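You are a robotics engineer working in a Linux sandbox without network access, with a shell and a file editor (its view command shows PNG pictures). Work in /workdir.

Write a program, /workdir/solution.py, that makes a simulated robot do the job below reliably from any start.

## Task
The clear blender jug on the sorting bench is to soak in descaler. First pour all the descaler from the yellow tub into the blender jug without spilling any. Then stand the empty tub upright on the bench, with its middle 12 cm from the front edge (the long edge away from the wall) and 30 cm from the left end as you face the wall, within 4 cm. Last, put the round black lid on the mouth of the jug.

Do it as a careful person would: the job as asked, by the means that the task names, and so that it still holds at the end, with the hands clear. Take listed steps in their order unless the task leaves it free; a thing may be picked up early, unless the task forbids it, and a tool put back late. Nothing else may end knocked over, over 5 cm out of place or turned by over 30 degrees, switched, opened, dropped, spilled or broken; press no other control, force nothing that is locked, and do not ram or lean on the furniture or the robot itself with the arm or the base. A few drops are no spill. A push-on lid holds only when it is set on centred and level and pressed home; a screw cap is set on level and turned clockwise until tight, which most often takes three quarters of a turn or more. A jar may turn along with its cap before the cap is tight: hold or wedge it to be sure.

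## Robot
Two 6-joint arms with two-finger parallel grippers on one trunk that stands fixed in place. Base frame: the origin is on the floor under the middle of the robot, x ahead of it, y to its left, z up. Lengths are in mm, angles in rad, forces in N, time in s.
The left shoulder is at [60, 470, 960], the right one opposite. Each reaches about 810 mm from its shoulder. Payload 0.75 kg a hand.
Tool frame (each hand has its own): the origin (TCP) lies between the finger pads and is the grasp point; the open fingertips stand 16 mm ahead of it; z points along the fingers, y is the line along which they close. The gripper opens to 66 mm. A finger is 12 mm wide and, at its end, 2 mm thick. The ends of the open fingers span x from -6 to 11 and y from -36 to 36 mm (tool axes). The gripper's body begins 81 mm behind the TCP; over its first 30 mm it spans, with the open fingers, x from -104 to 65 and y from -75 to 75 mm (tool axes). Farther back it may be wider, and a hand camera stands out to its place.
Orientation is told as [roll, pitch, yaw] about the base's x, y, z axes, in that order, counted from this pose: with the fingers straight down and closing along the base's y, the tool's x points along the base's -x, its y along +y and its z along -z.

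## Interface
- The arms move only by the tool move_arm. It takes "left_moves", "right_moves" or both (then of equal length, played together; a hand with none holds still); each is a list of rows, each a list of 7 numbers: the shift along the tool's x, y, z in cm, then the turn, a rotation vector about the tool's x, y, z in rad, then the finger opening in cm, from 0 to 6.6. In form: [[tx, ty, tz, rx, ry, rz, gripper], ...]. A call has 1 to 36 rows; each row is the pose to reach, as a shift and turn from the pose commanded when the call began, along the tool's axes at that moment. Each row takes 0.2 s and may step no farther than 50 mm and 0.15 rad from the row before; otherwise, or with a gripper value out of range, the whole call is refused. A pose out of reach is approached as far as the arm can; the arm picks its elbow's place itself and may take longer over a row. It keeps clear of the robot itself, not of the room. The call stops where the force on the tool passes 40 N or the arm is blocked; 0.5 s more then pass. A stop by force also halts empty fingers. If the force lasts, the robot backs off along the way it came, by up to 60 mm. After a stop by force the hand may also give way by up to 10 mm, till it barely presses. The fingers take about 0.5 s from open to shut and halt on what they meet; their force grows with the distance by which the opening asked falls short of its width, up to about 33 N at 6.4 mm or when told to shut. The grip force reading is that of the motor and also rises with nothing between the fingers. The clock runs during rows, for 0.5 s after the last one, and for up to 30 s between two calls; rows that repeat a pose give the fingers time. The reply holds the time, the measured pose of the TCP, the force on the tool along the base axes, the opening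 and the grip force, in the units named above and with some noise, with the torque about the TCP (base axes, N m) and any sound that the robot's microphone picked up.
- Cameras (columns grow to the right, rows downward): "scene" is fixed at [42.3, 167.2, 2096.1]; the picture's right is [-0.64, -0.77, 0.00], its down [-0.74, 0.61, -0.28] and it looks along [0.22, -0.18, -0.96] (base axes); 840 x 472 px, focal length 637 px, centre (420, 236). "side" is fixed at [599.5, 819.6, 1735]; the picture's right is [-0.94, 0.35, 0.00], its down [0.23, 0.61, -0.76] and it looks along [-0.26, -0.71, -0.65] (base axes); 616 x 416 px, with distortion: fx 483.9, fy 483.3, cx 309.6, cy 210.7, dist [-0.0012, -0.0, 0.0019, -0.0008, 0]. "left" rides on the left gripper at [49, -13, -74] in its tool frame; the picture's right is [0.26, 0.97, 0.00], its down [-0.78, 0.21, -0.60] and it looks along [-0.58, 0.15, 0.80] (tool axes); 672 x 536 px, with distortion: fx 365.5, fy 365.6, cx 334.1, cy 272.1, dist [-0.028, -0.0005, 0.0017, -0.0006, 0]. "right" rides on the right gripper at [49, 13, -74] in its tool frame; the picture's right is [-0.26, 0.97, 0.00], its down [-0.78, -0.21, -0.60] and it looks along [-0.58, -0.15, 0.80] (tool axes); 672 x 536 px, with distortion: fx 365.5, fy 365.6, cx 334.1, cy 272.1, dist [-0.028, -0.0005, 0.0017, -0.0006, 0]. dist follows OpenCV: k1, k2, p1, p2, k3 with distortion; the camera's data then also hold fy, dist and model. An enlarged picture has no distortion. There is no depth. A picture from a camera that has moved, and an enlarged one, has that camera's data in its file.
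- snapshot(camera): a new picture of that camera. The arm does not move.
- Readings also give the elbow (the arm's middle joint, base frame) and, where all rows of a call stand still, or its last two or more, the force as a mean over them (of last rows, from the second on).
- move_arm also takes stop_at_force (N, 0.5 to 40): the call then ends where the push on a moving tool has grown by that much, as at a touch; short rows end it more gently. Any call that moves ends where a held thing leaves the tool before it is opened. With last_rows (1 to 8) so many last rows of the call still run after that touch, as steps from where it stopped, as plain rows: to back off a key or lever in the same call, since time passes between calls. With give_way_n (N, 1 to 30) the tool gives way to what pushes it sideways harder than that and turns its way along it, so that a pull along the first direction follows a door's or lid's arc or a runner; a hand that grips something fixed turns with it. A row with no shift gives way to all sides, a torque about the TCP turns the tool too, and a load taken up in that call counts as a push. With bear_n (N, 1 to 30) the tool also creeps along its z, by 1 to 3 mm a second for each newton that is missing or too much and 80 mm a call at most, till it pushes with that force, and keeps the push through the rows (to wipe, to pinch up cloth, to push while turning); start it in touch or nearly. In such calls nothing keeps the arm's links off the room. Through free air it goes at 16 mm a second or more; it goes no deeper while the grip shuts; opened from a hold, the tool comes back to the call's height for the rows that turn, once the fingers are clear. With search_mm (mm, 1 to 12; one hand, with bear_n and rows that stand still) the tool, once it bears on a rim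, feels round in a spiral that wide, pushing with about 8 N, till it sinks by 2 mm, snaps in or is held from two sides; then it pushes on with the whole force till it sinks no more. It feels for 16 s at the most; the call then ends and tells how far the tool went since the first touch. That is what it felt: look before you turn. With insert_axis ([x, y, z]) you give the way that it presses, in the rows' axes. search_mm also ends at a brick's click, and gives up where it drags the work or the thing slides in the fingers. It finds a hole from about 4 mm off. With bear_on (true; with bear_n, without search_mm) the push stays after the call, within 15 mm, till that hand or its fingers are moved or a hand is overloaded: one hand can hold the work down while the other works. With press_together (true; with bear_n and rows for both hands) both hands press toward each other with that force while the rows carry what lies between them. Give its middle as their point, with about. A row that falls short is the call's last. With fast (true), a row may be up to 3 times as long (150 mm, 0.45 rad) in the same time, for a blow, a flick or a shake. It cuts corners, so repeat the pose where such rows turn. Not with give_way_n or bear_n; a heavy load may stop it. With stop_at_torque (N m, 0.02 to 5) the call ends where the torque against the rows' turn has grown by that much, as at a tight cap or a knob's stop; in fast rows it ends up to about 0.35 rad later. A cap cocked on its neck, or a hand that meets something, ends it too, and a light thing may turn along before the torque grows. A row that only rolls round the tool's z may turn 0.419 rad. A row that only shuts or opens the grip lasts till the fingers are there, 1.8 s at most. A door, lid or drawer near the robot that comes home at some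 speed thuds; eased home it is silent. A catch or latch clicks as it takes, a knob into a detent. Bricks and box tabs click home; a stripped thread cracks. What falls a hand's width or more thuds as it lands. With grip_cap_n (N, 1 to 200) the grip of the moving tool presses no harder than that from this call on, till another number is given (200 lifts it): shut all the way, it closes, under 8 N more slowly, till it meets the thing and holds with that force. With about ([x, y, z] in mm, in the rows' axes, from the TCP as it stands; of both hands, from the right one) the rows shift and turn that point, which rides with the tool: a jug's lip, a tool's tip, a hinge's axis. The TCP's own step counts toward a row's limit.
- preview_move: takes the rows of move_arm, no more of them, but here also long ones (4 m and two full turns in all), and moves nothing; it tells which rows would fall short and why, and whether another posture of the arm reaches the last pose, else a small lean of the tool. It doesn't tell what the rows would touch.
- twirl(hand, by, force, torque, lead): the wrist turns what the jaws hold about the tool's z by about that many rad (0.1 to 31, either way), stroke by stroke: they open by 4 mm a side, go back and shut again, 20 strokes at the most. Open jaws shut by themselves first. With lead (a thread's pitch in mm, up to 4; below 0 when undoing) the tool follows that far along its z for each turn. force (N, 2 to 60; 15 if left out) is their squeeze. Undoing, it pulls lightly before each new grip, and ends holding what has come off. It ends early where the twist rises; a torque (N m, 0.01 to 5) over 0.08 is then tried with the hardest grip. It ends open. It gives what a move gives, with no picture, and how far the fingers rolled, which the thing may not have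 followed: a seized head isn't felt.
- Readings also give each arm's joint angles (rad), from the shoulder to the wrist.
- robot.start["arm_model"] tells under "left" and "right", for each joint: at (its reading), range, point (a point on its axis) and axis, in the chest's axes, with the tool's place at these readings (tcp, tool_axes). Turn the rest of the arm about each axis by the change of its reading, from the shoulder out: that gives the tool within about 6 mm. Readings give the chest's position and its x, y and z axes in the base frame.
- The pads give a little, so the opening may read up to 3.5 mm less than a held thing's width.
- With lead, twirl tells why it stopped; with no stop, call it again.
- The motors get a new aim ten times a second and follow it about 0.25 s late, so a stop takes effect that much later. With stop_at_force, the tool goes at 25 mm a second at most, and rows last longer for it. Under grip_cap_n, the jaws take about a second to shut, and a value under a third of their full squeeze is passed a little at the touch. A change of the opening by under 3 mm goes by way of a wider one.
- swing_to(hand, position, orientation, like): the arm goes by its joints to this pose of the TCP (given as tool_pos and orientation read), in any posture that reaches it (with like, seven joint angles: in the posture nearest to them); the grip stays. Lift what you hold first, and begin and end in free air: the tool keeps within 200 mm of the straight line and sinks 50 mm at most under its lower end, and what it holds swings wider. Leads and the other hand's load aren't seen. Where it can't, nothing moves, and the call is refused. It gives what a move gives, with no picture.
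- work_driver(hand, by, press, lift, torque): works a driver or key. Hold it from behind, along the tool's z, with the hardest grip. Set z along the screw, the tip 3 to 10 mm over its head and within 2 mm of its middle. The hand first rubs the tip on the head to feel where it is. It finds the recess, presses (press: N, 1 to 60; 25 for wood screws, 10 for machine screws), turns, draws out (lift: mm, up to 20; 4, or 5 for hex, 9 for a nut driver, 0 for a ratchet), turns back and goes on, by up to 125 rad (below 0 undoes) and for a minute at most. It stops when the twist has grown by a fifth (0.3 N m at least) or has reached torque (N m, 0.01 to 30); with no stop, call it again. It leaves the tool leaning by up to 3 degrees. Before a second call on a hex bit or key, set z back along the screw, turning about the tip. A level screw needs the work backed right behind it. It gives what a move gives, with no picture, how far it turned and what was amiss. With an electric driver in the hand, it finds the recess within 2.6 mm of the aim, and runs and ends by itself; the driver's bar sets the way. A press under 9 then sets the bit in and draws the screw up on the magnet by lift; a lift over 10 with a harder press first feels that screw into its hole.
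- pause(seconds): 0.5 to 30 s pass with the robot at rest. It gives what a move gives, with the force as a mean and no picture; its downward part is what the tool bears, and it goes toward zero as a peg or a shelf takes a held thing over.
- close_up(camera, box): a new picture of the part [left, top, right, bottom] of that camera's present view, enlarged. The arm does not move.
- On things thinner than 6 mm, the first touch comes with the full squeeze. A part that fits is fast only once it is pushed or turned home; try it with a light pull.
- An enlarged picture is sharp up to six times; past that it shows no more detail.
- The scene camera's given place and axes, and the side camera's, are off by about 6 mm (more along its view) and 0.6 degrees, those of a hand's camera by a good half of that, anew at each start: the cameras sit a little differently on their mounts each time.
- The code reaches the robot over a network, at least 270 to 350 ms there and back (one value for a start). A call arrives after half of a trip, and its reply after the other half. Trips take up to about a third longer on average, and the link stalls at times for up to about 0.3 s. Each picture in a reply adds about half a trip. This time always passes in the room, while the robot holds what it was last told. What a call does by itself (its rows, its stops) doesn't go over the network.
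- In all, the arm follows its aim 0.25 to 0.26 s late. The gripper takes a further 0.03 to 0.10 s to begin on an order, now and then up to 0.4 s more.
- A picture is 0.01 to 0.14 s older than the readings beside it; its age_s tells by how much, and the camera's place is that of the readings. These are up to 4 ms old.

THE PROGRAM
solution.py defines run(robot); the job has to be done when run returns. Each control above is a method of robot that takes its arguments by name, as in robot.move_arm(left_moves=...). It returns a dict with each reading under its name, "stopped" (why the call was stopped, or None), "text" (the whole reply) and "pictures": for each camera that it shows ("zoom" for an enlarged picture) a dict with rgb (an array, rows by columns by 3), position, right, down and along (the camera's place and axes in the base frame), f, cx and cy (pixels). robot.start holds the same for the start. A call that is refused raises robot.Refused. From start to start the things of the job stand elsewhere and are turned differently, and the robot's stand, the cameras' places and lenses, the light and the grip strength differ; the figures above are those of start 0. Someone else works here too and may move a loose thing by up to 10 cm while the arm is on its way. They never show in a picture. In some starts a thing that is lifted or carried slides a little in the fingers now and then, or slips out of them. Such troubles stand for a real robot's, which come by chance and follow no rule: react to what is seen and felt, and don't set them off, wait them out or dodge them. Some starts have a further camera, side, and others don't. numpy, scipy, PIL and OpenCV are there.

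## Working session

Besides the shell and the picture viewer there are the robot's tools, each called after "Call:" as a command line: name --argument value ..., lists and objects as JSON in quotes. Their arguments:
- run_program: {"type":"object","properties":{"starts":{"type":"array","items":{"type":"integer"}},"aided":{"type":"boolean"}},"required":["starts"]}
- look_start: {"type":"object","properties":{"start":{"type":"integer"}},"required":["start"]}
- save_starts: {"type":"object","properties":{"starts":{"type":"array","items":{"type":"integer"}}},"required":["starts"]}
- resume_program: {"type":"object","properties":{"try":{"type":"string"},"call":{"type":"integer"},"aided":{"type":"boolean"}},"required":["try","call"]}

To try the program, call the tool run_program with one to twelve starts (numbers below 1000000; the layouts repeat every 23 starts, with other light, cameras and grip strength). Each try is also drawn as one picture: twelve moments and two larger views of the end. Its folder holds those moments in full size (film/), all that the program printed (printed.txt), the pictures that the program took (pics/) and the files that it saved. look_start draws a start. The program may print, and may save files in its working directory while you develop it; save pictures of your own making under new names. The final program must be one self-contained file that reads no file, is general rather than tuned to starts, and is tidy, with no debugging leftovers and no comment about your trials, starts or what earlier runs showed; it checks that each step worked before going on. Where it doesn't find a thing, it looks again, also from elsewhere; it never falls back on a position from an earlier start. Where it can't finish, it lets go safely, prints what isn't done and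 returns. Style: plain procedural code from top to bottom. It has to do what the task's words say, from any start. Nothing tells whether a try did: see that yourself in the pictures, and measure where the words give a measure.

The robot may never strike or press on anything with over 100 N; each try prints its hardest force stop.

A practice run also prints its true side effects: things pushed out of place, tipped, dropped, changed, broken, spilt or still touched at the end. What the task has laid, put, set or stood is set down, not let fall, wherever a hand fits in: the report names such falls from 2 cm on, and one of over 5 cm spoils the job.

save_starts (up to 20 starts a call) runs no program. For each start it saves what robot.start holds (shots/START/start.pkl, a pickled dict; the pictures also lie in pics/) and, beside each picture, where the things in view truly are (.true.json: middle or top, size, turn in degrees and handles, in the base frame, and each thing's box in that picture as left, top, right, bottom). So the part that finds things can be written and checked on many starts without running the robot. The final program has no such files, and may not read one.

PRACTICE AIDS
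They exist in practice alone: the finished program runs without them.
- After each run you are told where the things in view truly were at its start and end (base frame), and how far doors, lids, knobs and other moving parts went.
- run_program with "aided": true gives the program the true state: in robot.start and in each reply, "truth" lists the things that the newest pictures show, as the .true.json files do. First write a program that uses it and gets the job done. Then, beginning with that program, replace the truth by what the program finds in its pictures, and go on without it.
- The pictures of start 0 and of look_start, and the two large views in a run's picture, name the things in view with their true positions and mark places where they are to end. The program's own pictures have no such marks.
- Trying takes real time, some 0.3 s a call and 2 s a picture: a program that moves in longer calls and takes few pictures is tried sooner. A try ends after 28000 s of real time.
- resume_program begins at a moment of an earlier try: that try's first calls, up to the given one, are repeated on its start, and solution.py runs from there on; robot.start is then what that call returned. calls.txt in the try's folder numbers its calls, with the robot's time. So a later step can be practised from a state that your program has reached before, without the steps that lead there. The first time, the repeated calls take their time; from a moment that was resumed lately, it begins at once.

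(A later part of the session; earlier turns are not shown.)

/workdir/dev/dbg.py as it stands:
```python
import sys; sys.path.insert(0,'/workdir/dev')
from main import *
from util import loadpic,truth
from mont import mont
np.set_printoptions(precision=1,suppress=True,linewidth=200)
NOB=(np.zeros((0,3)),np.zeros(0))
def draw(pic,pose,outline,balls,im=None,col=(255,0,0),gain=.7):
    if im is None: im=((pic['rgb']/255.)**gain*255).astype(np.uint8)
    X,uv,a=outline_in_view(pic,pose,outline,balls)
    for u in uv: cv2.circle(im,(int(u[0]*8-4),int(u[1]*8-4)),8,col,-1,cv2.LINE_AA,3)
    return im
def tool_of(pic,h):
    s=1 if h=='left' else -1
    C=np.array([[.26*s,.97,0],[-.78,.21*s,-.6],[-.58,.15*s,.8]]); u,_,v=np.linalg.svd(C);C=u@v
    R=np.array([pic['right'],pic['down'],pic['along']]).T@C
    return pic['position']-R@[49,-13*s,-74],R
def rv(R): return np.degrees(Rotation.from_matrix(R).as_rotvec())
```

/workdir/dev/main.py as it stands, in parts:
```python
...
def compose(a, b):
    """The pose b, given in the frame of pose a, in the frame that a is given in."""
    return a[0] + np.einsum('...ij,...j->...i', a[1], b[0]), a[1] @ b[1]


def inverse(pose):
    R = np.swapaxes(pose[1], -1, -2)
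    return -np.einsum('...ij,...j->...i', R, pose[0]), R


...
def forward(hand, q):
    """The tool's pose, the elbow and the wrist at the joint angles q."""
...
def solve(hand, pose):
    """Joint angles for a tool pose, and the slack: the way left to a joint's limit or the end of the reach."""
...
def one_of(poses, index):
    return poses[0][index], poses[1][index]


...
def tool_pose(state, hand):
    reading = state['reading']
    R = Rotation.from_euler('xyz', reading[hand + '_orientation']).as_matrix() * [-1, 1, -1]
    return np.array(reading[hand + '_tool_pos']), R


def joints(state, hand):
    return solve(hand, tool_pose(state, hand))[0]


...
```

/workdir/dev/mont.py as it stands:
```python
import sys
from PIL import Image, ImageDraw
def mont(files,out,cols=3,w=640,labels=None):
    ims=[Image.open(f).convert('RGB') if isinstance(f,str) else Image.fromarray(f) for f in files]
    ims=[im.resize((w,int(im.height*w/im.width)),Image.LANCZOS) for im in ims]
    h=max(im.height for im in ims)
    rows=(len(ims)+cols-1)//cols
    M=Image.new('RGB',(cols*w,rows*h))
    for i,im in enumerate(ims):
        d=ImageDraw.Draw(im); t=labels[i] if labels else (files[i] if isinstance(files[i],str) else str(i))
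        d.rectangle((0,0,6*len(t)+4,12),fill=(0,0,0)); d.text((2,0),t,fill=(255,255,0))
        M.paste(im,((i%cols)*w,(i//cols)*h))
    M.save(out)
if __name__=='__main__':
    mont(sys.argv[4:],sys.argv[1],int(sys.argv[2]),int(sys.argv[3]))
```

View /workdir/out/m1.png

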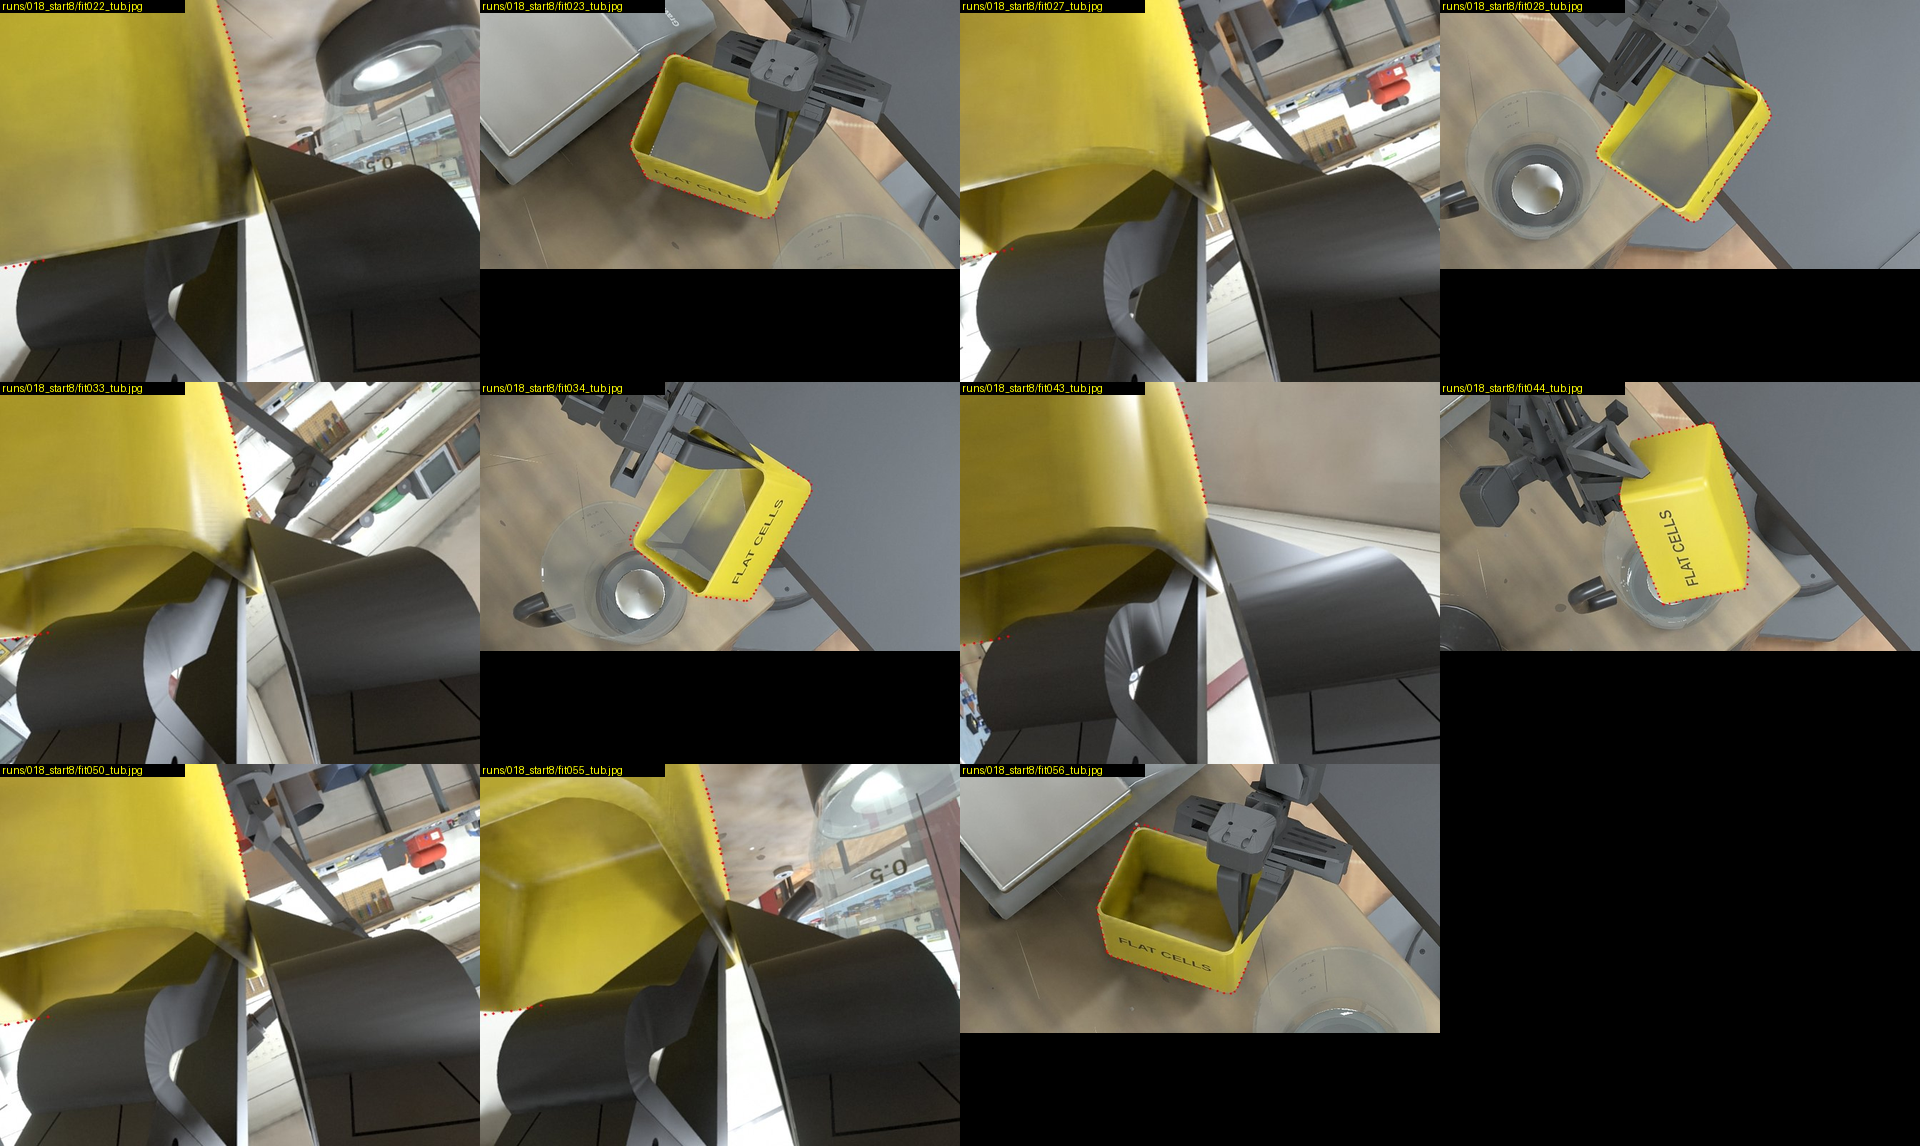

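```bash
cd /workdir && sed -n '/== aim_tub/,/== stand_tub/p' runs/018_start8/log.txt | grep '^   #\|^==\|cone' | cut -c1-150; grep -h 'cone.*tilt [1-9][0-9]*$' runs/01[678]*/log.txt | cut -c1-150; ls runs/018_start8/film; R=runs/018_start8; python3 dev/mont.py out/m1.png 2 840 $R/fit029_cone.jpg $R/fit035_cone.jpg
```

```text
== aim_tub #23
== carry #23
   #24 right n3 t47.4 [ 311.4 -112.3  960.8] miss [0.4 0.9 0.2] 0.1 F [  0.9  -0.7 -12.6] w 2.7 30.7 
   #25 right n23 t57.2 [ 241.7  -78.1 1192.5] miss [-7.  -4.5 11.8] 1.2 F [ -5.   -9.1 -11.3] w 2.7 31.0 
   #26 right n23 t62.6 [ 182.4  116.5 1183. ] miss [ 4.5  1.1 -2.5] 1.2 F [ -9.7 -23.  -15.7] w 2.7 31.1 
== jug_has_stayed #28
 fit #29 cone scene q 1.00 n 54 d [1.4 0.2 0. ] [-0.  0. -0.] at [351.8  35.7 963. ] tilt 0.0 TRUE [347.5  47.6 963. ] yaw -20.0 tilt 0
   #30 right n9 t67.6 [ 209.    77.9 1169.2] miss [  0.7   8.7 -16.8] 1.4 F [ 9.7 22.9  5.1] w 2.7 30.4 
   #31 right n3 t69.0 [ 208.    70.2 1185.9] miss [-0.3  1.  -0.1] 0.4 F [ 9.6 19.7  3.2] w 2.7 31.2 
== tip #31
   #32 right n13 t72.4 [ 237.6   50.3 1221.9] miss [ 0.5 -2.3  4.1] 0.3 F [11.4 19.5  5.5] w 2.7 31.0 
== jug_has_stayed #34
 fit #35 cone scene q 0.93 n 41 d [ 5.1 -2.7  0. ] [0. 0. 0.] at [357.4  33.5 963. ] tilt 0.0 TRUE [362.5  38.6 964. ] yaw -20.0 tilt 10
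   #36 right n3 t75.9 [ 241.9   45.9 1222.6] miss [-2.1 -5.2  4.4] 0.5 F [ -8.7  -7.6 -11.3] w 2.7 31.3 
   #37 right n3 t77.3 [ 242.4   47.3 1227.3] miss [-1.6 -3.8  9.1] 0.9 F [-13.2 -16.2 -14.3] w 2.7 31.3 
   #38 right n3 t78.7 [ 244.7   50.6 1219.9] miss [ 0.7 -0.5  1.7] 0.2 F [ -8.7 -11.9  -8.4] w 2.7 31.4 
== empty_tub #38
== tip #38
   #39 right n25 t84.5 [ 284.7   27.8 1238.2] miss [-1.2  0.8  2.4] 0.8 F [-2.  -1.7  1.2] w 2.7 30.7 
   #40 right n25 t90.3 [ 319.4    8.1 1238.7] miss [-1.1  1.1  1.8] 0.4 F [0.1 1.1 4. ] w 2.4 31.2 
   #41 right n25 t96.1 [ 359.2  -15.6 1227.1] miss [ 1.  -0.8  0.6] 0.3 F [1.  1.  5.2] w 2.4 30.5 
   #45 right n4 t104.0 [ 364.6  -11.6 1227.1] miss [  4.9   3.7 -18.3] 1.9 F [-3.3 -4.1 -9.6] w 2.4 30.8 
   #46 right n4 t105.7 [ 362.4  -13.4 1240.3] miss [ 2.7  1.9 -5.1] 0.7 F [ -0.3  -0.5 -10.3] w 2.4 31.2 
   #47 right n3 t107.0 [ 361.3  -14.4 1245.2] miss [ 1.6  0.9 -0.2] 0.3 F [ 1.5  2.3 -9.4] w 2.4 31.3 
== tip #47
   #48 right n24 t112.7 [ 294.8   20.2 1252.5] miss [-1.  -2.3  0.3] 0.5 F [ 1.3 -1.1 -9.1] w 2.4 30.9 
   #49 right n24 t118.3 [ 219.9   65.8 1187. ] miss [-1.8  0.5 -1. ] 0.7 F [ 0.1 -2.6 -9.4] w 2.4 31.3 
== stand_tub #51
 fit #35 cone scene q 0.93 n 41 d [ 5.1 -2.7  0. ] [0. 0. 0.] at [357.4  33.5 963. ] tilt 0.0 TRUE [362.5  38.6 964. ] yaw -20.0 tilt 10
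00_0s.png
01_22s.png
02_46s.png
03_68s.png
04_85s.png
05_101s.png
06_140s.png
07_158s.png
08_179s.png
09_215s.png
10_255s.png
11_274s.png
```

View /workdir/out/m1.png

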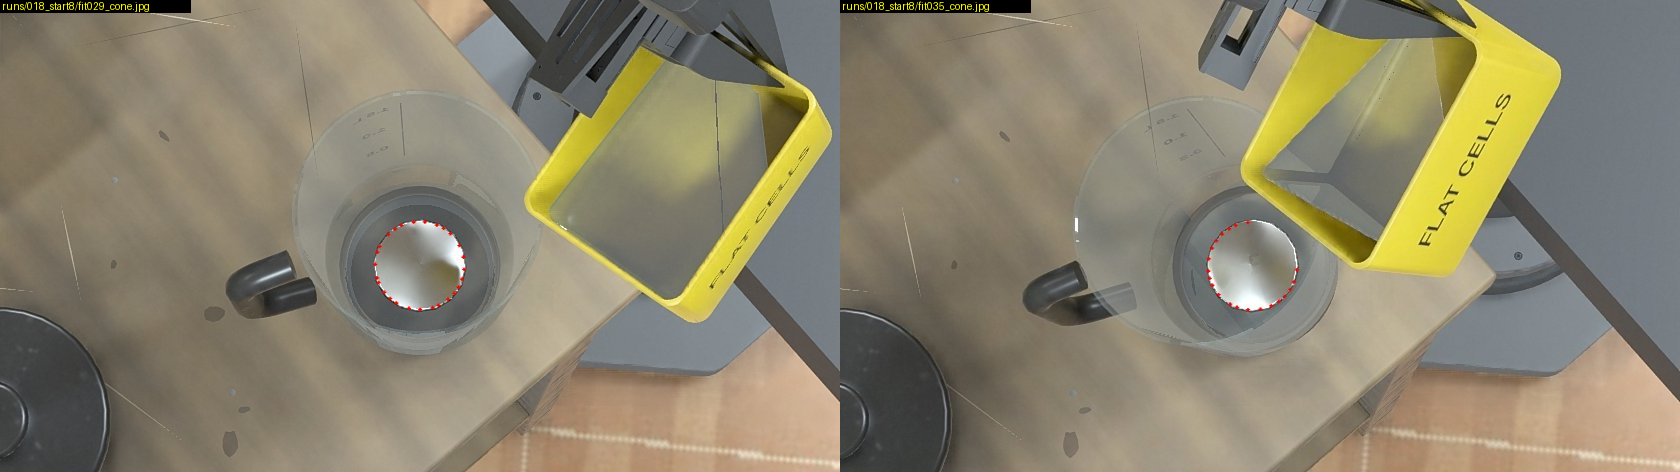

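```bash
cd /workdir && ls runs/018_start8 | grep -v '^fit' ; head -c 900 runs/018_start8/calls.txt; echo; ls -la runs/018_start8/pics | head -8; cat runs/018_start8/pics/020_right.json 2>/dev/null | head -c 600
```

```text
calls.txt
film
film.png
liq051.jpg
log.txt
pics
printed.txt
solution.py
1 0.7 s snapshot
2 1.2 s close_up
3 6.0 s close_up
4 7.0 s close_up
5 22.3 s move_arm
6 23.7 s move_arm
7 24.0 s close_up
8 24.8 s snapshot
9 28.3 s move_arm
10 29.7 s move_arm
11 31.3 s move_arm
12 31.6 s snapshot
13 33.8 s move_arm
14 34.1 s snapshot
15 35.9 s move_arm
16 36.2 s snapshot
17 38.0 s move_arm
18 39.8 s move_arm
19 40.1 s snapshot
20 42.7 s move_arm
21 44.3 s move_arm
22 44.6 s snapshot
23 45.5 s close_up
24 47.4 s move_arm
25 57.2 s move_arm
26 62.6 s move_arm
27 62.9 s snapshot
28 63.8 s close_up
29 64.5 s close_up
30 67.6 s move_arm
31 69.0 s move_arm
32 72.4 s move_arm
33 72.7 s snapshot
34 73.5 s close_up
35 74.2 s close_up
36 75.9 s move_arm
37 77.3 s move_arm
38 78.7 s move_arm
39 84.5 s move_arm
40 90.3 s move_arm
41 96.1 s move_arm
42 100.9 s pause
43 101.2 s snapshot
44 102.0 s close_up
45 104.0 s move_arm
46 105.7 s move_arm
47 107.0 s move_arm
48 112.7 s move_a
total 23620
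drwxr-xr-x 2 agent agent   4096 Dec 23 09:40 .
drwxr-xr-x 4 agent agent   4096 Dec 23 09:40 ..
-rw-r--r-- 1 agent agent    272 Jan  1  1970 000_left.json
-rw-r--r-- 1 agent agent 515292 Jan  1  1970 000_left.png
-rw-r--r-- 1 agent agent    275 Jan  1  1970 000_right.json
-rw-r--r-- 1 agent agent 435754 Jan  1  1970 000_right.png
-rw-r--r-- 1 agent agent    195 Jan  1  1970 000_scene.json
{"position": [225.0, -147.9, 942.9], "right": [-0.3401, 0.9273, 0.1564], "down": [0.1467, -0.112, 0.9828], "along": [0.929, 0.3572, -0.0979], "f": 365.5, "cx": 334.1, "cy": 272.1, "fy": 365.6, "dist": [-0.028, -0.0005, 0.0017, -0.0006, 0], "model": "radial", "age_s": 0.025}
```

```bash
cd /workdir && cat > dev/exp_lag.py <<'E'
"""Joint lag: commanded minus read joint angles after moves of single joints, high over the robot's own table."""
import sys; sys.path.insert(0,'/workdir/dev')
import numpy as np, main as M
from scipy.spatial.transform import Rotation
np.set_printoptions(precision=1,suppress=True,linewidth=200)
def run(robot):
    out=open('lag.txt','w')
    for hand,side in (('right',-1),('left',1)):
        st={'reading':robot.start}; aim=[M.tool_pose(st,hand)]
        def go(q1,n):
            q0=M.solve(hand,aim[0])[0]; t=np.arange(1,n+1)[:,None]/n
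            poses=M.forward(hand,q0+t*(q1-q0))[0]; p,R=M.compose(M.inverse(aim[0]),poses)
            rows=np.c_[p/10,Rotation.from_matrix(R).as_rotvec(),np.full(n,6.6)]
            st['reading']=robot.move_arm(**{hand+'_moves':rows.tolist()}); aim[0]=M.one_of(poses,-1)
            if st['reading']['stopped']: print('STOP',st['reading']['stopped'],file=out); aim[0]=M.tool_pose(st,hand)
            return 1000*(M.solve(hand,aim[0])[0]-M.joints(st,hand))
        for base in (np.array([side*.2,-.3,1.45,0,1.7,0]),np.array([side*.7,.15,1.0,.4,1.2,.5]))[:2 if hand=='right' else 1]:
            go(base,14)
            for n in (4,12):
                d=np.array([.1,.08,.08,.15,.15,.15])
                for s in (1,-1,1,-1):
                    print(hand,n,s,go(base+s*d*np.array([1,1,-1,1,1,1]),n),np.array(st['reading'][hand+'_wrist_force']),file=out,flush=True)
        go(M.HOME,14)
E
cat solution.py; printf "import sys; sys.path.insert(0,'/workdir/dev')\nfrom exp_lag import run\n" > solution.py
```

```text
import sys; sys.path.insert(0,'/workdir/dev')
from harness import run
```

Call:
run_program --starts '[3,4]' --aided true

```text
start 3: the program crashed; ended at 29 s after 12 calls; force stops 0; side effects: none; picture: runs/019_start3/film.png
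truly, at the start (base frame, mm): flat cell tub middle [543.0, -93.0, 900.0], turned 0.0 degrees; blender jug middle [415.0, 78.0, 963.0], turned -1.0 degrees; sorting bench top [707.0, -28.0, 860.0], turned -45.0 degrees; blender lid middle [715.0, 197.0, 879.0], turned -158.0 degrees; ball bearing middle [482.0, 219.0, 864.0], turned 39.0 degrees
truly, at the end (base frame, mm): flat cell tub middle [543.0, -93.0, 900.0], turned 0.0 degrees; blender jug middle [415.0, 78.0, 963.0], turned -1.0 degrees; sorting bench top [707.0, -28.0, 860.0], turned -45.0 degrees; blender lid middle [715.0, 197.0, 879.0], turned -158.0 degrees; ball bearing middle [482.0, 219.0, 864.0], turned 39.0 degrees
truly, parts that move: scrap scale tare button slides from 0 (shut) to 2 (open) mm: -0 at the start, -0 to -0 on the way, -0 at the end
Traceback (most recent call last):
  File "/workdir/dev/exp_lag.py", line 22, in run
    print(hand,n,s,go(base+s*d*np.array([1,1,-1,1,1,1]),n),np.array(st['reading'][hand+'_wrist_force']),file=out,flush=True)
                   ~~^^^^^^^^^^^^^^^^^^^^^^^^^^^^^^^^^^^^^
  File "/workdir/dev/exp_lag.py", line 14, in go
    st['reading']=robot.move_arm(**{hand+'_moves':rows.tolist()}); aim[0]=M.one_of(poses,-1)
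                  ~~~~~~~~~~~~~~^^^^^^^^^^^^^^^^^^^^^^^^^^^^^^^^^
Refused: row 1 steps farther than a row can; nothing moved

start 4: the program crashed; ended at 29 s after 12 calls; force stops 0; side effects: none; picture: runs/019_start4/film.png
truly, at the start (base frame, mm): flat cell tub middle [291.0, -97.0, 900.0], turned 33.0 degrees; blender jug middle [359.0, 114.0, 963.0], turned -53.0 degrees; sorting bench top [480.0, -170.0, 860.0], turned -90.0 degrees; blender lid middle [614.0, -91.0, 879.0], turned -60.0 degrees; scrap scale tare button middle [264.0, -400.0, 924.0], slid to -0.0 (shut 0.0, open 2.0); scrap scale middle [368.0, -340.0, 990.0], turned -90.0 degrees
truly, at the end (base frame, mm): flat cell tub middle [291.0, -97.0, 900.0], turned 33.0 degrees; blender jug middle [359.0, 114.0, 963.0], turned -53.0 degrees; sorting bench top [480.0, -170.0, 860.0], turned -90.0 degrees; blender lid middle [614.0, -91.0, 879.0], turned -60.0 degrees
truly, parts that move: scrap scale tare button slides from 0 (shut) to 2 (open) mm: -0 at the start, -0 to -0 on the way, -0 at the end
Traceback (most recent call last):
  File "/workdir/dev/exp_lag.py", line 22, in run
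    print(hand,n,s,go(base+s*d*np.array([1,1,-1,1,1,1]),n),np.array(st['reading'][hand+'_wrist_force']),file=out,flush=True)
                   ~~^^^^^^^^^^^^^^^^^^^^^^^^^^^^^^^^^^^^^
  File "/workdir/dev/exp_lag.py", line 14, in go
    st['reading']=robot.move_arm(**{hand+'_moves':rows.tolist()}); aim[0]=M.one_of(poses,-1)
                  ~~~~~~~~~~~~~~^^^^^^^^^^^^^^^^^^^^^^^^^^^^^^^^^
Refused: row 1 steps farther than a row can; nothing moved
```

```bash
cd /workdir && cat runs/019*/lag.txt
```

```text
right 4 1 [ 7.3  7.6 -7.2  2.6  0.8  8.3] [-13.1   0.4 -16. ]
right 4 -1 [ -1.  -21.6  14.7  -9.8 -12.2   2.4] [11.  -2.5 13.1]
right 4 1 [  9.3  10.9 -11.    1.3   5.6   7.7] [-11.3  -0.5 -14.9]
right 4 -1 [ -5.1 -19.2   7.   -5.3  -7.4  -3.9] [11.5 -1.8 13.3]
right 12 1 [  1.5   9.7 -10.8   7.5   4.3  -0.6] [-10.9  -0.3 -15.1]
right 12 -1 [  0.8 -16.    4.8  -8.5  -4.3  -1. ] [11.7 -2.6 13.1]
right 12 1 [  0.9  11.8 -12.7   7.2   5.4   3.8] [-11.7   0.5 -15. ]
right 12 -1 [ -1.  -19.4   8.2  -6.9  -9.4   3.1] [11.2 -1.1 12.8]
right 4 1 [  5.1   4.8 -10.    5.6  -0.1   0. ] [-18.6  11.9 -18.1]
right 4 1 [  1.9  10.6 -10.1   4.8   6.   -0.7] [ -9.7   0.9 -12.6]
right 4 -1 [  3.6 -18.5   9.1 -10.8 -10.4  -0. ] [ 9.7 -2.1 11.1]
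right 4 1 [  9.1  11.1 -11.3   6.5   5.1   8.8] [-10.6  -0.2 -12.1]
right 4 -1 [  2.3 -16.2   8.4  -7.9 -12.   -2. ] [ 9.4 -2.  11. ]
right 12 1 [  3.1  10.  -11.8   2.8   7.8  -1.9] [ -8.5   0.3 -10.9]
right 12 -1 [  7.  -17.6   8.9  -8.6  -9.9   3.9] [10.1 -4.  11.2]
right 12 1 [ -0.4  14.8 -18.2   5.6  10.4  -4.1] [-10.2  -0.4 -12.6]
right 12 -1 [-10.  -19.4   7.9   0.3  -9.1 -11.9] [ 9.4 -2.6 10.5]
right 4 1 [ 9.1  0.1  2.4  1.5 -4.   0.5] [-15.8  11.  -14.3]
```

```bash
cd /workdir && python3 - <<'E'
s=open('dev/exp_lag.py').read()
i=s.index("        for base in")
s=s[:i]+'''        for qs in ([-.5,1.4,1.9],[-.1,1.4,1.8],[.3,1.0,1.8],[.5,.7,1.2],[.1,1.3,.5],[.6,.6,.6])[::1 if hand=='right' else 3]:
            base=np.array([side*.45,qs[0],qs[1],0,qs[2],0]); go(base,16); d=np.array([0,.06,-.06,0,.1,0]); L=[]
            for s in (1,-1,1,-1,1): L.append(go(base+s*d,6))
            L=np.array(L[1:]); half=(L[1::2].mean(0)-L[::2].mean(0))/2
            tool,elbow,wrist=M.forward(hand,base); h=lambda p: np.hypot(*(p-M.SHOULDER[hand])[:2])
            print(hand,qs,'out e/w/t %.0f %.0f %.0f z %.0f'%(h(elbow),h(wrist),h(tool[0]),tool[0][2]),'half',half[[1,2,4]],'mean',L.mean(0)[[1,2,4]],file=out,flush=True)
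        go(M.HOME,20)
'''
open('dev/exp_lag.py','w').write(s)
import sys; sys.path.insert(0,'dev'); import main as M, numpy as np
for qs in ([-.5,1.4,1.9],[-.1,1.4,1.8],[.3,1.0,1.8],[.5,.7,1.2],[.1,1.3,.5],[.6,.6,.6]):
    print(M.forward('right',np.array([-.45,qs[0],qs[1],0,qs[2],0]))[0][0].round())
E
```

```text
[ 250. -562. 1250.]
[ 355. -612. 1145.]
[ 459. -663. 1109.]
[ 610. -736. 1156.]
[ 577. -720. 1239.]
[ 684. -772. 1237.]
```

```bash
cd /workdir && sed -i 's/side\*.45/side*.65/' dev/exp_lag.py
```

```text
(no output)
```

Call:
run_program --starts '[3,4,9]' --aided true

```text
start 3: the program ran to its end; ended at 126 s after 50 calls; force stops 2, the hardest at 40 N; side effects: none; picture: runs/020_start3/film.png
truly, at the start (base frame, mm): flat cell tub middle [543.0, -93.0, 900.0], turned 0.0 degrees; blender jug middle [415.0, 78.0, 963.0], turned -1.0 degrees; sorting bench top [707.0, -28.0, 860.0], turned -45.0 degrees; blender lid middle [715.0, 197.0, 879.0], turned -158.0 degrees; ball bearing middle [482.0, 219.0, 864.0], turned 39.0 degrees
truly, at the end (base frame, mm): flat cell tub middle [543.0, -93.0, 900.0], turned 0.0 degrees; blender jug middle [415.0, 78.0, 963.0], turned -1.0 degrees; sorting bench top [707.0, -28.0, 860.0], turned -45.0 degrees; blender lid middle [715.0, 197.0, 879.0], turned -158.0 degrees; ball bearing middle [482.0, 219.0, 864.0], turned 39.0 degrees

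start 4: the program ran to its end; ended at 123 s after 50 calls; force stops 0; side effects: none; picture: runs/020_start4/film.png
truly, at the start (base frame, mm): flat cell tub middle [291.0, -97.0, 900.0], turned 33.0 degrees; blender jug middle [359.0, 114.0, 963.0], turned -53.0 degrees; sorting bench top [480.0, -170.0, 860.0], turned -90.0 degrees; blender lid middle [614.0, -91.0, 879.0], turned -60.0 degrees; scrap scale tare button middle [264.0, -400.0, 924.0], slid to -0.0 (shut 0.0, open 2.0); scrap scale middle [368.0, -340.0, 990.0], turned -90.0 degrees
truly, at the end (base frame, mm): flat cell tub middle [291.0, -97.0, 900.0], turned 33.0 degrees; blender jug middle [359.0, 114.0, 963.0], turned -53.0 degrees; sorting bench top [480.0, -170.0, 860.0], turned -90.0 degrees; blender lid middle [614.0, -91.0, 879.0], turned -60.0 degrees; scrap scale tare button middle [264.0, -400.0, 924.0], slid to -0.0 (shut 0.0, open 2.0); scrap scale middle [368.0, -340.0, 990.0], turned -90.0 degrees
truly, parts that move: scrap scale tare button slides from 0 (shut) to 2 (open) mm: -0 at the start, -0 to -0 on the way, -0 at the end

start 9: the program ran to its end; ended at 126 s after 50 calls; force stops 0; side effects: none; picture: runs/020_start9/film.png
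truly, at the start (base frame, mm): flat cell tub middle [403.0, -172.0, 900.0], turned 27.0 degrees; blender jug middle [383.0, 55.0, 963.0], turned 21.0 degrees; sorting bench top [480.0, -220.0, 860.0], turned -90.0 degrees; blender lid middle [627.0, -177.0, 879.0], turned -177.0 degrees; scrap scale tare button middle [272.0, -450.0, 924.0], slid to -0.0 (shut 0.0, open 2.0); scrap scale middle [376.0, -390.0, 990.0], turned -90.0 degrees; breaker board till switch middle [646.0, -355.0, 1235.0], turned to 44.0 degrees (shut 0.0, open 44.0); breaker board test switch middle [646.0, -305.0, 1235.0], turned to 44.0 degrees (shut 0.0, open 44.0); breaker board motors switch middle [646.0, -255.0, 1235.0], turned to 44.0 degrees (shut 0.0, open 44.0); workshop light wall switch middle [714.0, -550.0, 1245.0], turned to 44.0 degrees (shut 0.0, open 44.0); breaker board video switch middle [646.0, -205.0, 1235.0], turned to 44.0 degrees (shut 0.0, open 44.0)
truly, at the end (base frame, mm): flat cell tub middle [403.0, -172.0, 900.0], turned 27.0 degrees; blender jug middle [383.0, 55.0, 963.0], turned 21.0 degrees; sorting bench top [480.0, -220.0, 860.0], turned -90.0 degrees; blender lid middle [627.0, -177.0, 879.0], turned -177.0 degrees; scrap scale tare button middle [272.0, -450.0, 924.0], slid to -0.0 (shut 0.0, open 2.0); scrap scale middle [376.0, -390.0, 990.0], turned -90.0 degrees; breaker board till switch middle [646.0, -355.0, 1235.0], turned to 44.0 degrees (shut 0.0, open 44.0); breaker board test switch middle [646.0, -305.0, 1235.0], turned to 44.0 degrees (shut 0.0, open 44.0); breaker board motors switch middle [646.0, -255.0, 1235.0], turned to 44.0 degrees (shut 0.0, open 44.0); workshop light wall switch middle [714.0, -550.0, 1245.0], turned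 to 44.0 degrees (shut 0.0, open 44.0); breaker board video switch middle [646.0, -205.0, 1235.0], turned to 44.0 degrees (shut 0.0, open 44.0)
truly, parts that move: scrap scale tare button slides from 0 (shut) to 2 (open) mm: -0 at the start, -0 to -0 on the way, -0 at the end; breaker board till switch turns from 0 (shut) to 44 (open) degrees: 44 at the start, 44 to 44 on the way, 44 at the end; breaker board test switch turns from 0 (shut) to 44 (open) degrees: 44 at the start, 44 to 44 on the way, 44 at the end; breaker board motors switch turns from 0 (shut) to 44 (open) degrees: 44 at the start, 44 to 44 on the way, 44 at the end; workshop light wall switch turns from 0 (shut) to 44 (open) degrees: 44 at the start, 44 to 44 on the way, 44 at the end; breaker board video switch turns from 0 (shut) to 44 (open) degrees: 44 at the start, 44 to 44 on the way, 44 at the end; salvage cabinet black rockers drawer slides from 0 (shut) to 125 (open) mm: 0 at the start, 0 to 0 on the way, 0 at the end; salvage cabinet nylon gears drawer slides from 0 (shut) to 125 (open) mm: -0 at the start, -0 to -0 on the way, -0 at the end
```

```bash
cd /workdir && cat runs/020*/lag.txt
```

```text
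right [-0.5, 1.4, 1.9] out e/w/t 91 144 211 z 1250 half [11.5 -9.4  5.9] mean [-3.6 -0.3 -3.3]
right [-0.1, 1.4, 1.8] out e/w/t 30 319 327 z 1145 half [ 18.2 -12.    8.5] mean [-9.1 -1.8 -2. ]
right [0.3, 1.0, 1.8] out e/w/t 146 435 443 z 1109 half [19.8 -7.9  4.2] mean [-17.6  -0.5  -1.5]
right [0.5, 0.7, 1.2] out e/w/t 196 476 611 z 1156 half [22.5 -8.9  6.4] mean [-23.1   2.2  -5.7]
right [0.1, 1.3, 0.5] out e/w/t 90 385 575 z 1239 half [18.5 -8.7  5. ] mean [-14.4  -6.1  -2.2]
STOP stopped in row 4 (right hand): the force on the tool passed its limit at 40 N (the readings are from after the stop); the commanded pose is now the measured one
STOP stopped in row 5 (right hand): the force on the tool passed its limit at 40 N (the readings are from after the stop); the commanded pose is now the measured one
right [0.6, 0.6, 0.6] out e/w/t 219 499 693 z 1237 half [0.2 0.8 0.5] mean [0.2 0.8 0.5]
left [-0.5, 1.4, 1.9] out e/w/t 91 144 211 z 1250 half [ 11.7 -10.    7.1] mean [ 0.4 -5.3  2.9]
left [0.5, 0.7, 1.2] out e/w/t 196 476 611 z 1156 half [ 23.4 -11.4   8.5] mean [-25.4   6.8  -5.4]
right [-0.5, 1.4, 1.9] out e/w/t 91 144 211 z 1250 half [ 9.  -6.7  6.1] mean [ 0.8 -3.7 -0.4]
right [-0.1, 1.4, 1.8] out e/w/t 30 319 327 z 1145 half [15.  -7.7  6. ] mean [-8.3 -0.8 -3.4]
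right [0.3, 1.0, 1.8] out e/w/t 146 435 443 z 1109 half [19.7 -9.3  6.8] mean [-14.6  -0.9  -2.9]
right [0.5, 0.7, 1.2] out e/w/t 196 476 611 z 1156 half [ 24.5 -13.5  11.4] mean [-21.3   3.3  -8.6]
right [0.1, 1.3, 0.5] out e/w/t 90 385 575 z 1239 half [ 18.8 -10.4   7.5] mean [-13.7  -5.9  -3. ]
right [0.6, 0.6, 0.6] out e/w/t 219 499 693 z 1237 half [19.7 -4.3  6.1] mean [-21.4  -2.2  -6.3]
left [-0.5, 1.4, 1.9] out e/w/t 91 144 211 z 1250 half [10.2 -7.   4.8] mean [ 0.2 -3.3  1.4]
left [0.5, 0.7, 1.2] out e/w/t 196 476 611 z 1156 half [19.6 -3.8  1.7] mean [-23.    4.1  -5.1]
right [-0.5, 1.4, 1.9] out e/w/t 91 144 211 z 1250 half [ 11.6 -12.4   9.2] mean [ 1.9 -4.5  0.7]
right [-0.1, 1.4, 1.8] out e/w/t 30 319 327 z 1145 half [ 15.9 -11.1   6.4] mean [-10.2   0.1  -2.3]
right [0.3, 1.0, 1.8] out e/w/t 146 435 443 z 1109 half [18.4 -9.9  6. ] mean [-14.5  -0.3  -2.3]
right [0.5, 0.7, 1.2] out e/w/t 196 476 611 z 1156 half [20.1 -7.8  6.4] mean [-22.2   5.1  -7.2]
right [0.1, 1.3, 0.5] out e/w/t 90 385 575 z 1239 half [ 17.9 -11.6   7.6] mean [-13.7  -5.5  -1.9]
right [0.6, 0.6, 0.6] out e/w/t 219 499 693 z 1237 half [19.2 -6.6  6.3] mean [-23.1   2.2  -5.5]
left [-0.5, 1.4, 1.9] out e/w/t 91 144 211 z 1250 half [11.2 -8.1  7.5] mean [-3.   0.8 -3.2]
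left [0.5, 0.7, 1.2] out e/w/t 196 476 611 z 1156 half [21.8 -7.5  7.2] mean [-25.6   8.7  -9.2]
```

```bash
cd /workdir && printf "import sys; sys.path.insert(0,'/workdir/dev')\nfrom harness import run\n" > solution.py; awk '/^choose/ || /cone/ || /^   #/ || /^== (aim|pick|jug)/' runs/018_start4/log.txt | sed -n '17,42p' | cut -c1-150 | sed 's/miss.*w / /; s/ d \[.*at / /'; echo; awk '/^choose lid/{f=1} f' runs/018_start7/log.txt | sed -n '1,16p' | cut -c1-170 | sed 's/miss.*w / /; s/ d \[.*at / /'
```

```text
   #25 left n3 t50.2 [ 252.6 -141.9  962.8]  2.8 23.9 
   #26 left n20 t58.0 [ 192.4  -89.7 1117.6]  2.8 23.8 
   #27 left n20 t62.8 [ 158.8  118.2 1193.2]  2.8 24.0 
== jug_has_stayed #29
 fit #30 cone scene q 0.03 n 40 [343.9 135.2 963. ] tilt 0.0 TRUE [331.3  68.1 963. ] yaw -62.0 tilt 0
 fit #32 cone scene q 1.00 n 25 [330.7  66.5 963. ] tilt 0.0 TRUE [331.3  68.1 963. ] yaw -62.0 tilt 0
== aim_tub #32
   #33 left n3 t68.0 [ 157.7  120.3 1193.9]  2.8 23.7 
   #34 left n3 t69.4 [ 158.4  119.8 1201.6]  2.8 24.4 
   #35 left n23 t79.1 [ 156.7  -10.5 1200.2]  2.8 24.7 
== jug_has_stayed #37
 fit #38 cone scene q 0.93 n 56 [330.   69.3 963. ] tilt 0.0 TRUE [331.3  68.1 963. ] yaw -62.0 tilt 0
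   #39 left n9 t83.9 [ 207.7   -7.4 1181.7]  2.8 23.8 
   #40 left n13 t87.3 [ 236.8    9.9 1205.5]  2.8 24.6 
== jug_has_stayed #42
   #43 left n3 t90.0 [ 232.2   15.7 1216.1]  2.8 24.2 
   #44 left n36 t98.0 [ 270.4   72.3 1249. ]  2.5 24.3 
   #45 left n36 t106.2 [ 314.4  115.8 1227.7]  2.5 24.1 
   #49 left n4 t113.9 [ 320.   111.5 1230.2]  2.5 23.9 
   #50 left n4 t115.5 [ 314.8  115.6 1246.4]  2.5 23.9 
   #51 left n24 t121.1 [ 271.6   58.7 1249.8]  2.5 23.7 
   #52 left n24 t126.7 [ 212.6   -1.8 1198.9]  2.5 24.1 
   #55 left n3 t129.4 [ 212.3   -2.9 1204.6]  2.5 24.6 
   #56 left n23 t139.6 [ 217.2 -149.3 1060.6]  2.5 24.3 
   #57 left n23 t145.0 [ 307.2 -163.5  961. ]  2.5 23.7 
   #60 left n3 t147.9 [ 311.9 -161.3  948.2]  2.5 23.6 

choose lid 30 (0.8, 'right', array([-5.3, -0. , 48.1]), 'lean 45', 'dn', array([ 379. ,   16.3, 1083. ]))
== pick_up #185
== travel #185
   #186 right n20 t394.3 [ 500.2 -165.7 1037.4]  65.9 0.1 
   #187 right n3 t395.8 [ 505.5 -162.2 1036.7]  65.9 0.1 
 fit #188 lid scene q 0.89 n 119 [ 629.9 -186.6  879.5] tilt 0.0 TRUE [ 631. -189.  879.] yaw 52.0 tilt 0
 fit #189 lid hand q 0.89 n 150 [ 632.3 -190.3  876. ] tilt 0.7 TRUE [ 631. -189.  879.] yaw 52.0 tilt 0
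sight lid [ 632.8 -188.4  876.1] TRUE [ 631. -189.  879.] yaw 52.0 tilt 0 bias [-0.6 -0.1  0.3]
== travel #189
   #190 right n11 t403.1 [ 577.8 -182.5  964.4]  65.9 0.0 
   #191 right n3 t404.5 [ 581.6 -178.9  970.2]  65.9 0.0 
   #192 right n4 t406.2 [ 595.2 -180.3  949.7]  65.9 0.1 
 fit #193 lid hand q 0.20 n 176 [ 633.5 -192.   888.1] tilt 0.5 TRUE [ 609. -238.  879.] yaw 53.0 tilt 0
sight lid None TRUE [ 609. -238.  879.] yaw 53.0 tilt 0 bias [-0.6 -0.1  0.3]
PRINT Trouble: the right camera has lost sight of the lid.
== clear_away #193
```

```bash
cd /workdir && cat dev/t15.py dev/t4.py; sed -n '/^choose tub/,/PRINT/p' runs/018_start3/log.txt | grep -v '^   #\|^==' | head -20 | cut -c1-180
```

```text
from t4 import *
import pickle
def look(name,p,w):
    _,h,g,pose,_=p; lp=look_pose(h,name,pose,g,w); q,sl=solve(h,lp); mid=place(inverse(lp),middle_of(name,pose)[None])[0]
    pitch=rv((pose[1]@g[1]).T@lp[1])[1]
    wi=backed_off(compose(pose,g),APPROACH)
    r1=route(h,HOME,q,hand_balls(h,OPEN[name]),w); r2=route(h,q,solve(h,wi)[0],hand_balls(h,OPEN[name]),w)
    print('      look mid',mid,'pitch %.0f slack %.2f'%(pitch,sl),'routes',r1 is not None,r2 is not None,'elev %.0f'%np.degrees(np.arcsin(-(lp[1]@OVER_FINGERS)[2])),flush=True)
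for s in map(int,sys.argv[1:]):
    w=wd(s)
    for name in ('tub','lid'):
        eye=loadpic(f'/workdir/shots/{s}/pics/000_scene.png')['position']
        u=pouring_uses(w) if name=='tub' else covering_uses(w,eye); p=choose(name,u,w,[])
        print(s,name,len(u),show(p))
        if p is None or p[0]<.55:
            d=choose(name,detour_uses(name,u,w),w,[]); print('      detour',show(d))
            if d and (p is None or d[0]>p[0]+.2): p=d
        if p: look(name,p,w)
        w['tub']=compose(w['bench'],(TUB_SPOT,np.eye(3)))
from dbg import *
import plan,time
def wd(s):
    W=plan.world(truth(s)); w={k:on_bench(W[k][0],W[k][1]) for k in('bench','scale','tub','jug','lid')}
    if s%23==3: w['scale']=compose(w['bench'],(np.array([-137,-170,0.]),np.eye(3)))
    for h in HANDS: w[h]=arm_balls(h,HOME,hand_balls(h,66))
    return w
def show(p):
    if p is None: return 'None'
    rt,h,g,a,b=p
    return f"{rt:.2f} {h} {g[0]} lean {np.degrees(np.pi-tilt_of(g[1])):.0f} {'up' if g[1][2,0]>0 else 'dn'} -> {b[0]}"
if __name__=='__main__':
  for s in range(23):
    w=wd(s);t=time.time();u=pouring_uses(w);p=choose('tub',u,w,[])
    print(s,'tub',len(u),show(p),round(time.time()-t,1))
    if p is None or p[0]<.55: print('      detour',show(choose('tub',detour_uses('tub',u,w),w,[])),round(time.time()-t,1))
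    w['tub']=compose(w['bench'],(TUB_SPOT,np.eye(3)));t=time.time()
    eye=loadpic(f'/workdir/shots/{s}/pics/000_scene.png')['position']
    u=covering_uses(w,eye);p=choose('lid',u,w,[])
    print(s,'lid',len(u),show(p),round(time.time()-t,1))
    if p is None or p[0]<.55: print('      detour',show(choose('lid',detour_uses('lid',u,w),w,[])),round(time.time()-t,1))
choose tub 54 (0.51, 'right', array([ 63.6, -16. ,  68. ]), 'lean 49', 'dn', array([ 287.5,  123. , 1101.5]))
choose tub 0 None
 fit #7 tub scene q 0.68 n 192 d [-0.1 -1.4  0. ] [-0.   0.   0.1] at [528.5 -95.9 900. ] tilt 0.0 TRUE [543. -93. 900.] yaw 0.0 tilt 0
 fit #8 tub hand q 0.82 n 130 d [  8.3  -2.9 -20.4] [-4.3  0.7  1. ] at [536.9 -97.4 879.6] tilt 4.4 TRUE [543. -93. 900.] yaw 0.0 tilt 0
sight tub [541.4 -85.5 890.4] TRUE [543. -93. 900.] yaw 0.0 tilt 0 bias [ 1.2 -4.3  0.5]
 fit #13 tub hand q 0.99 n 97 d [-4.4  1.2  0.1] [ 0.4 -1.   0.6] at [537.  -84.3 890.5] tilt 1.1 TRUE [543. -93. 900.] yaw 0.0 tilt 0
sight tub [536.  -85.5 889.4] TRUE [543. -93. 900.] yaw 0.0 tilt 0 bias [ 0.9 -3.9  1.6]
 fit #16 tub hand q 0.99 n 83 d [ 0.7  2.2 -0.1] [0.1 0.1 0.1] at [536.7 -83.3 889.3] tilt 0.2 TRUE [543. -93. 900.] yaw 0.0 tilt 0
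sight tub [536.8 -83.5 889.4] TRUE [543. -93. 900.] yaw 0.0 tilt 0 bias [ 1.1 -3.8  1.6]
 fit #19 tub hand q 0.71 n 111 d [-0.3  1.4 -0.1] [0.1 0.1 0.1] at [536.5 -82.1 889.3] tilt 0.1 TRUE [543. -93. 900.] yaw 0.0 tilt 0
sight tub [536.5 -82.2 889.4] TRUE [543. -93. 900.] yaw 0.0 tilt 0 bias [ 1.2 -3.7  1.6]
 fit #22 tub hand q 0.84 n 73 d [ 0.5 -1.4 -0.1] [ 0.  -0.7 -0.3] at [ 33.6 -64.3   5.8] tilt 131.5 TRUE [544. -94. 900.] yaw -1.0 tilt 0
check_hold True: held tub [537.9 -82.6 889.1] tilt 0.7 TRUE [544. -94. 900.] yaw -1.0 tilt 0 bias [ 1.2 -3.7  1.6] shift [12.9 10.3  0. ]
 fit #25 tub hand q 0.78 n 74 d [0.2 0.3 0.5] [-0.1  0.2  0.1] at [ 33.8 -64.    6.3] tilt 131.3 TRUE [541. -93. 922.] yaw -1.0 tilt 2
 fit #25 tub hand q 0.83 n 74 d [ 0.2  0.4 -0.5] [-0.1 -1.5  0.5] at [ 33.8 -63.9   5.3] tilt 132.9 TRUE [541. -93. 922.] yaw -1.0 tilt 2
check_hold True: held tub [536.  -82.7 910.2] tilt 0.9 TRUE [541. -93. 922.] yaw -1.0 tilt 2 bias [ 1.2 -3.7  1.6] shift [12.9 10.3  0. ]
 fit #26 tub scene q 1.00 n 121 d [ 3.5 -4.2  0.8] [-0.4  1.4 -1.3] at [539.5 -86.9 911.1] tilt 2.4 TRUE [542. -93. 922.] yaw -1.0 tilt 2
align_scene True: held tub [536.  -82.7 910.2] tilt 0.9 TRUE [542. -93. 922.] yaw -1.0 tilt 2 bias [ 1.2 -3.7  1.6] shift [ 9.4 14.6  0. ]
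pour rating -1.00
PRINT Trouble: this grip does not reach the jug.
```

```bash
cd /workdir && python3 - <<'E'
from PIL import Image
R='runs/018_start7/pics/'
a=Image.open(R+'001_scene.png'); b=Image.open(R+'148_scene.png')
im=Image.new('RGB',(1680,472+536)); im.paste(a,(0,0)); im.paste(b,(840,0)); im.paste(Image.open(R+'156_left.png'),(0,472)); im.paste(Image.open(R+'160_right.png'),(840,472)); im.save('out/m1.png')
E
```

```text
(no output)
```

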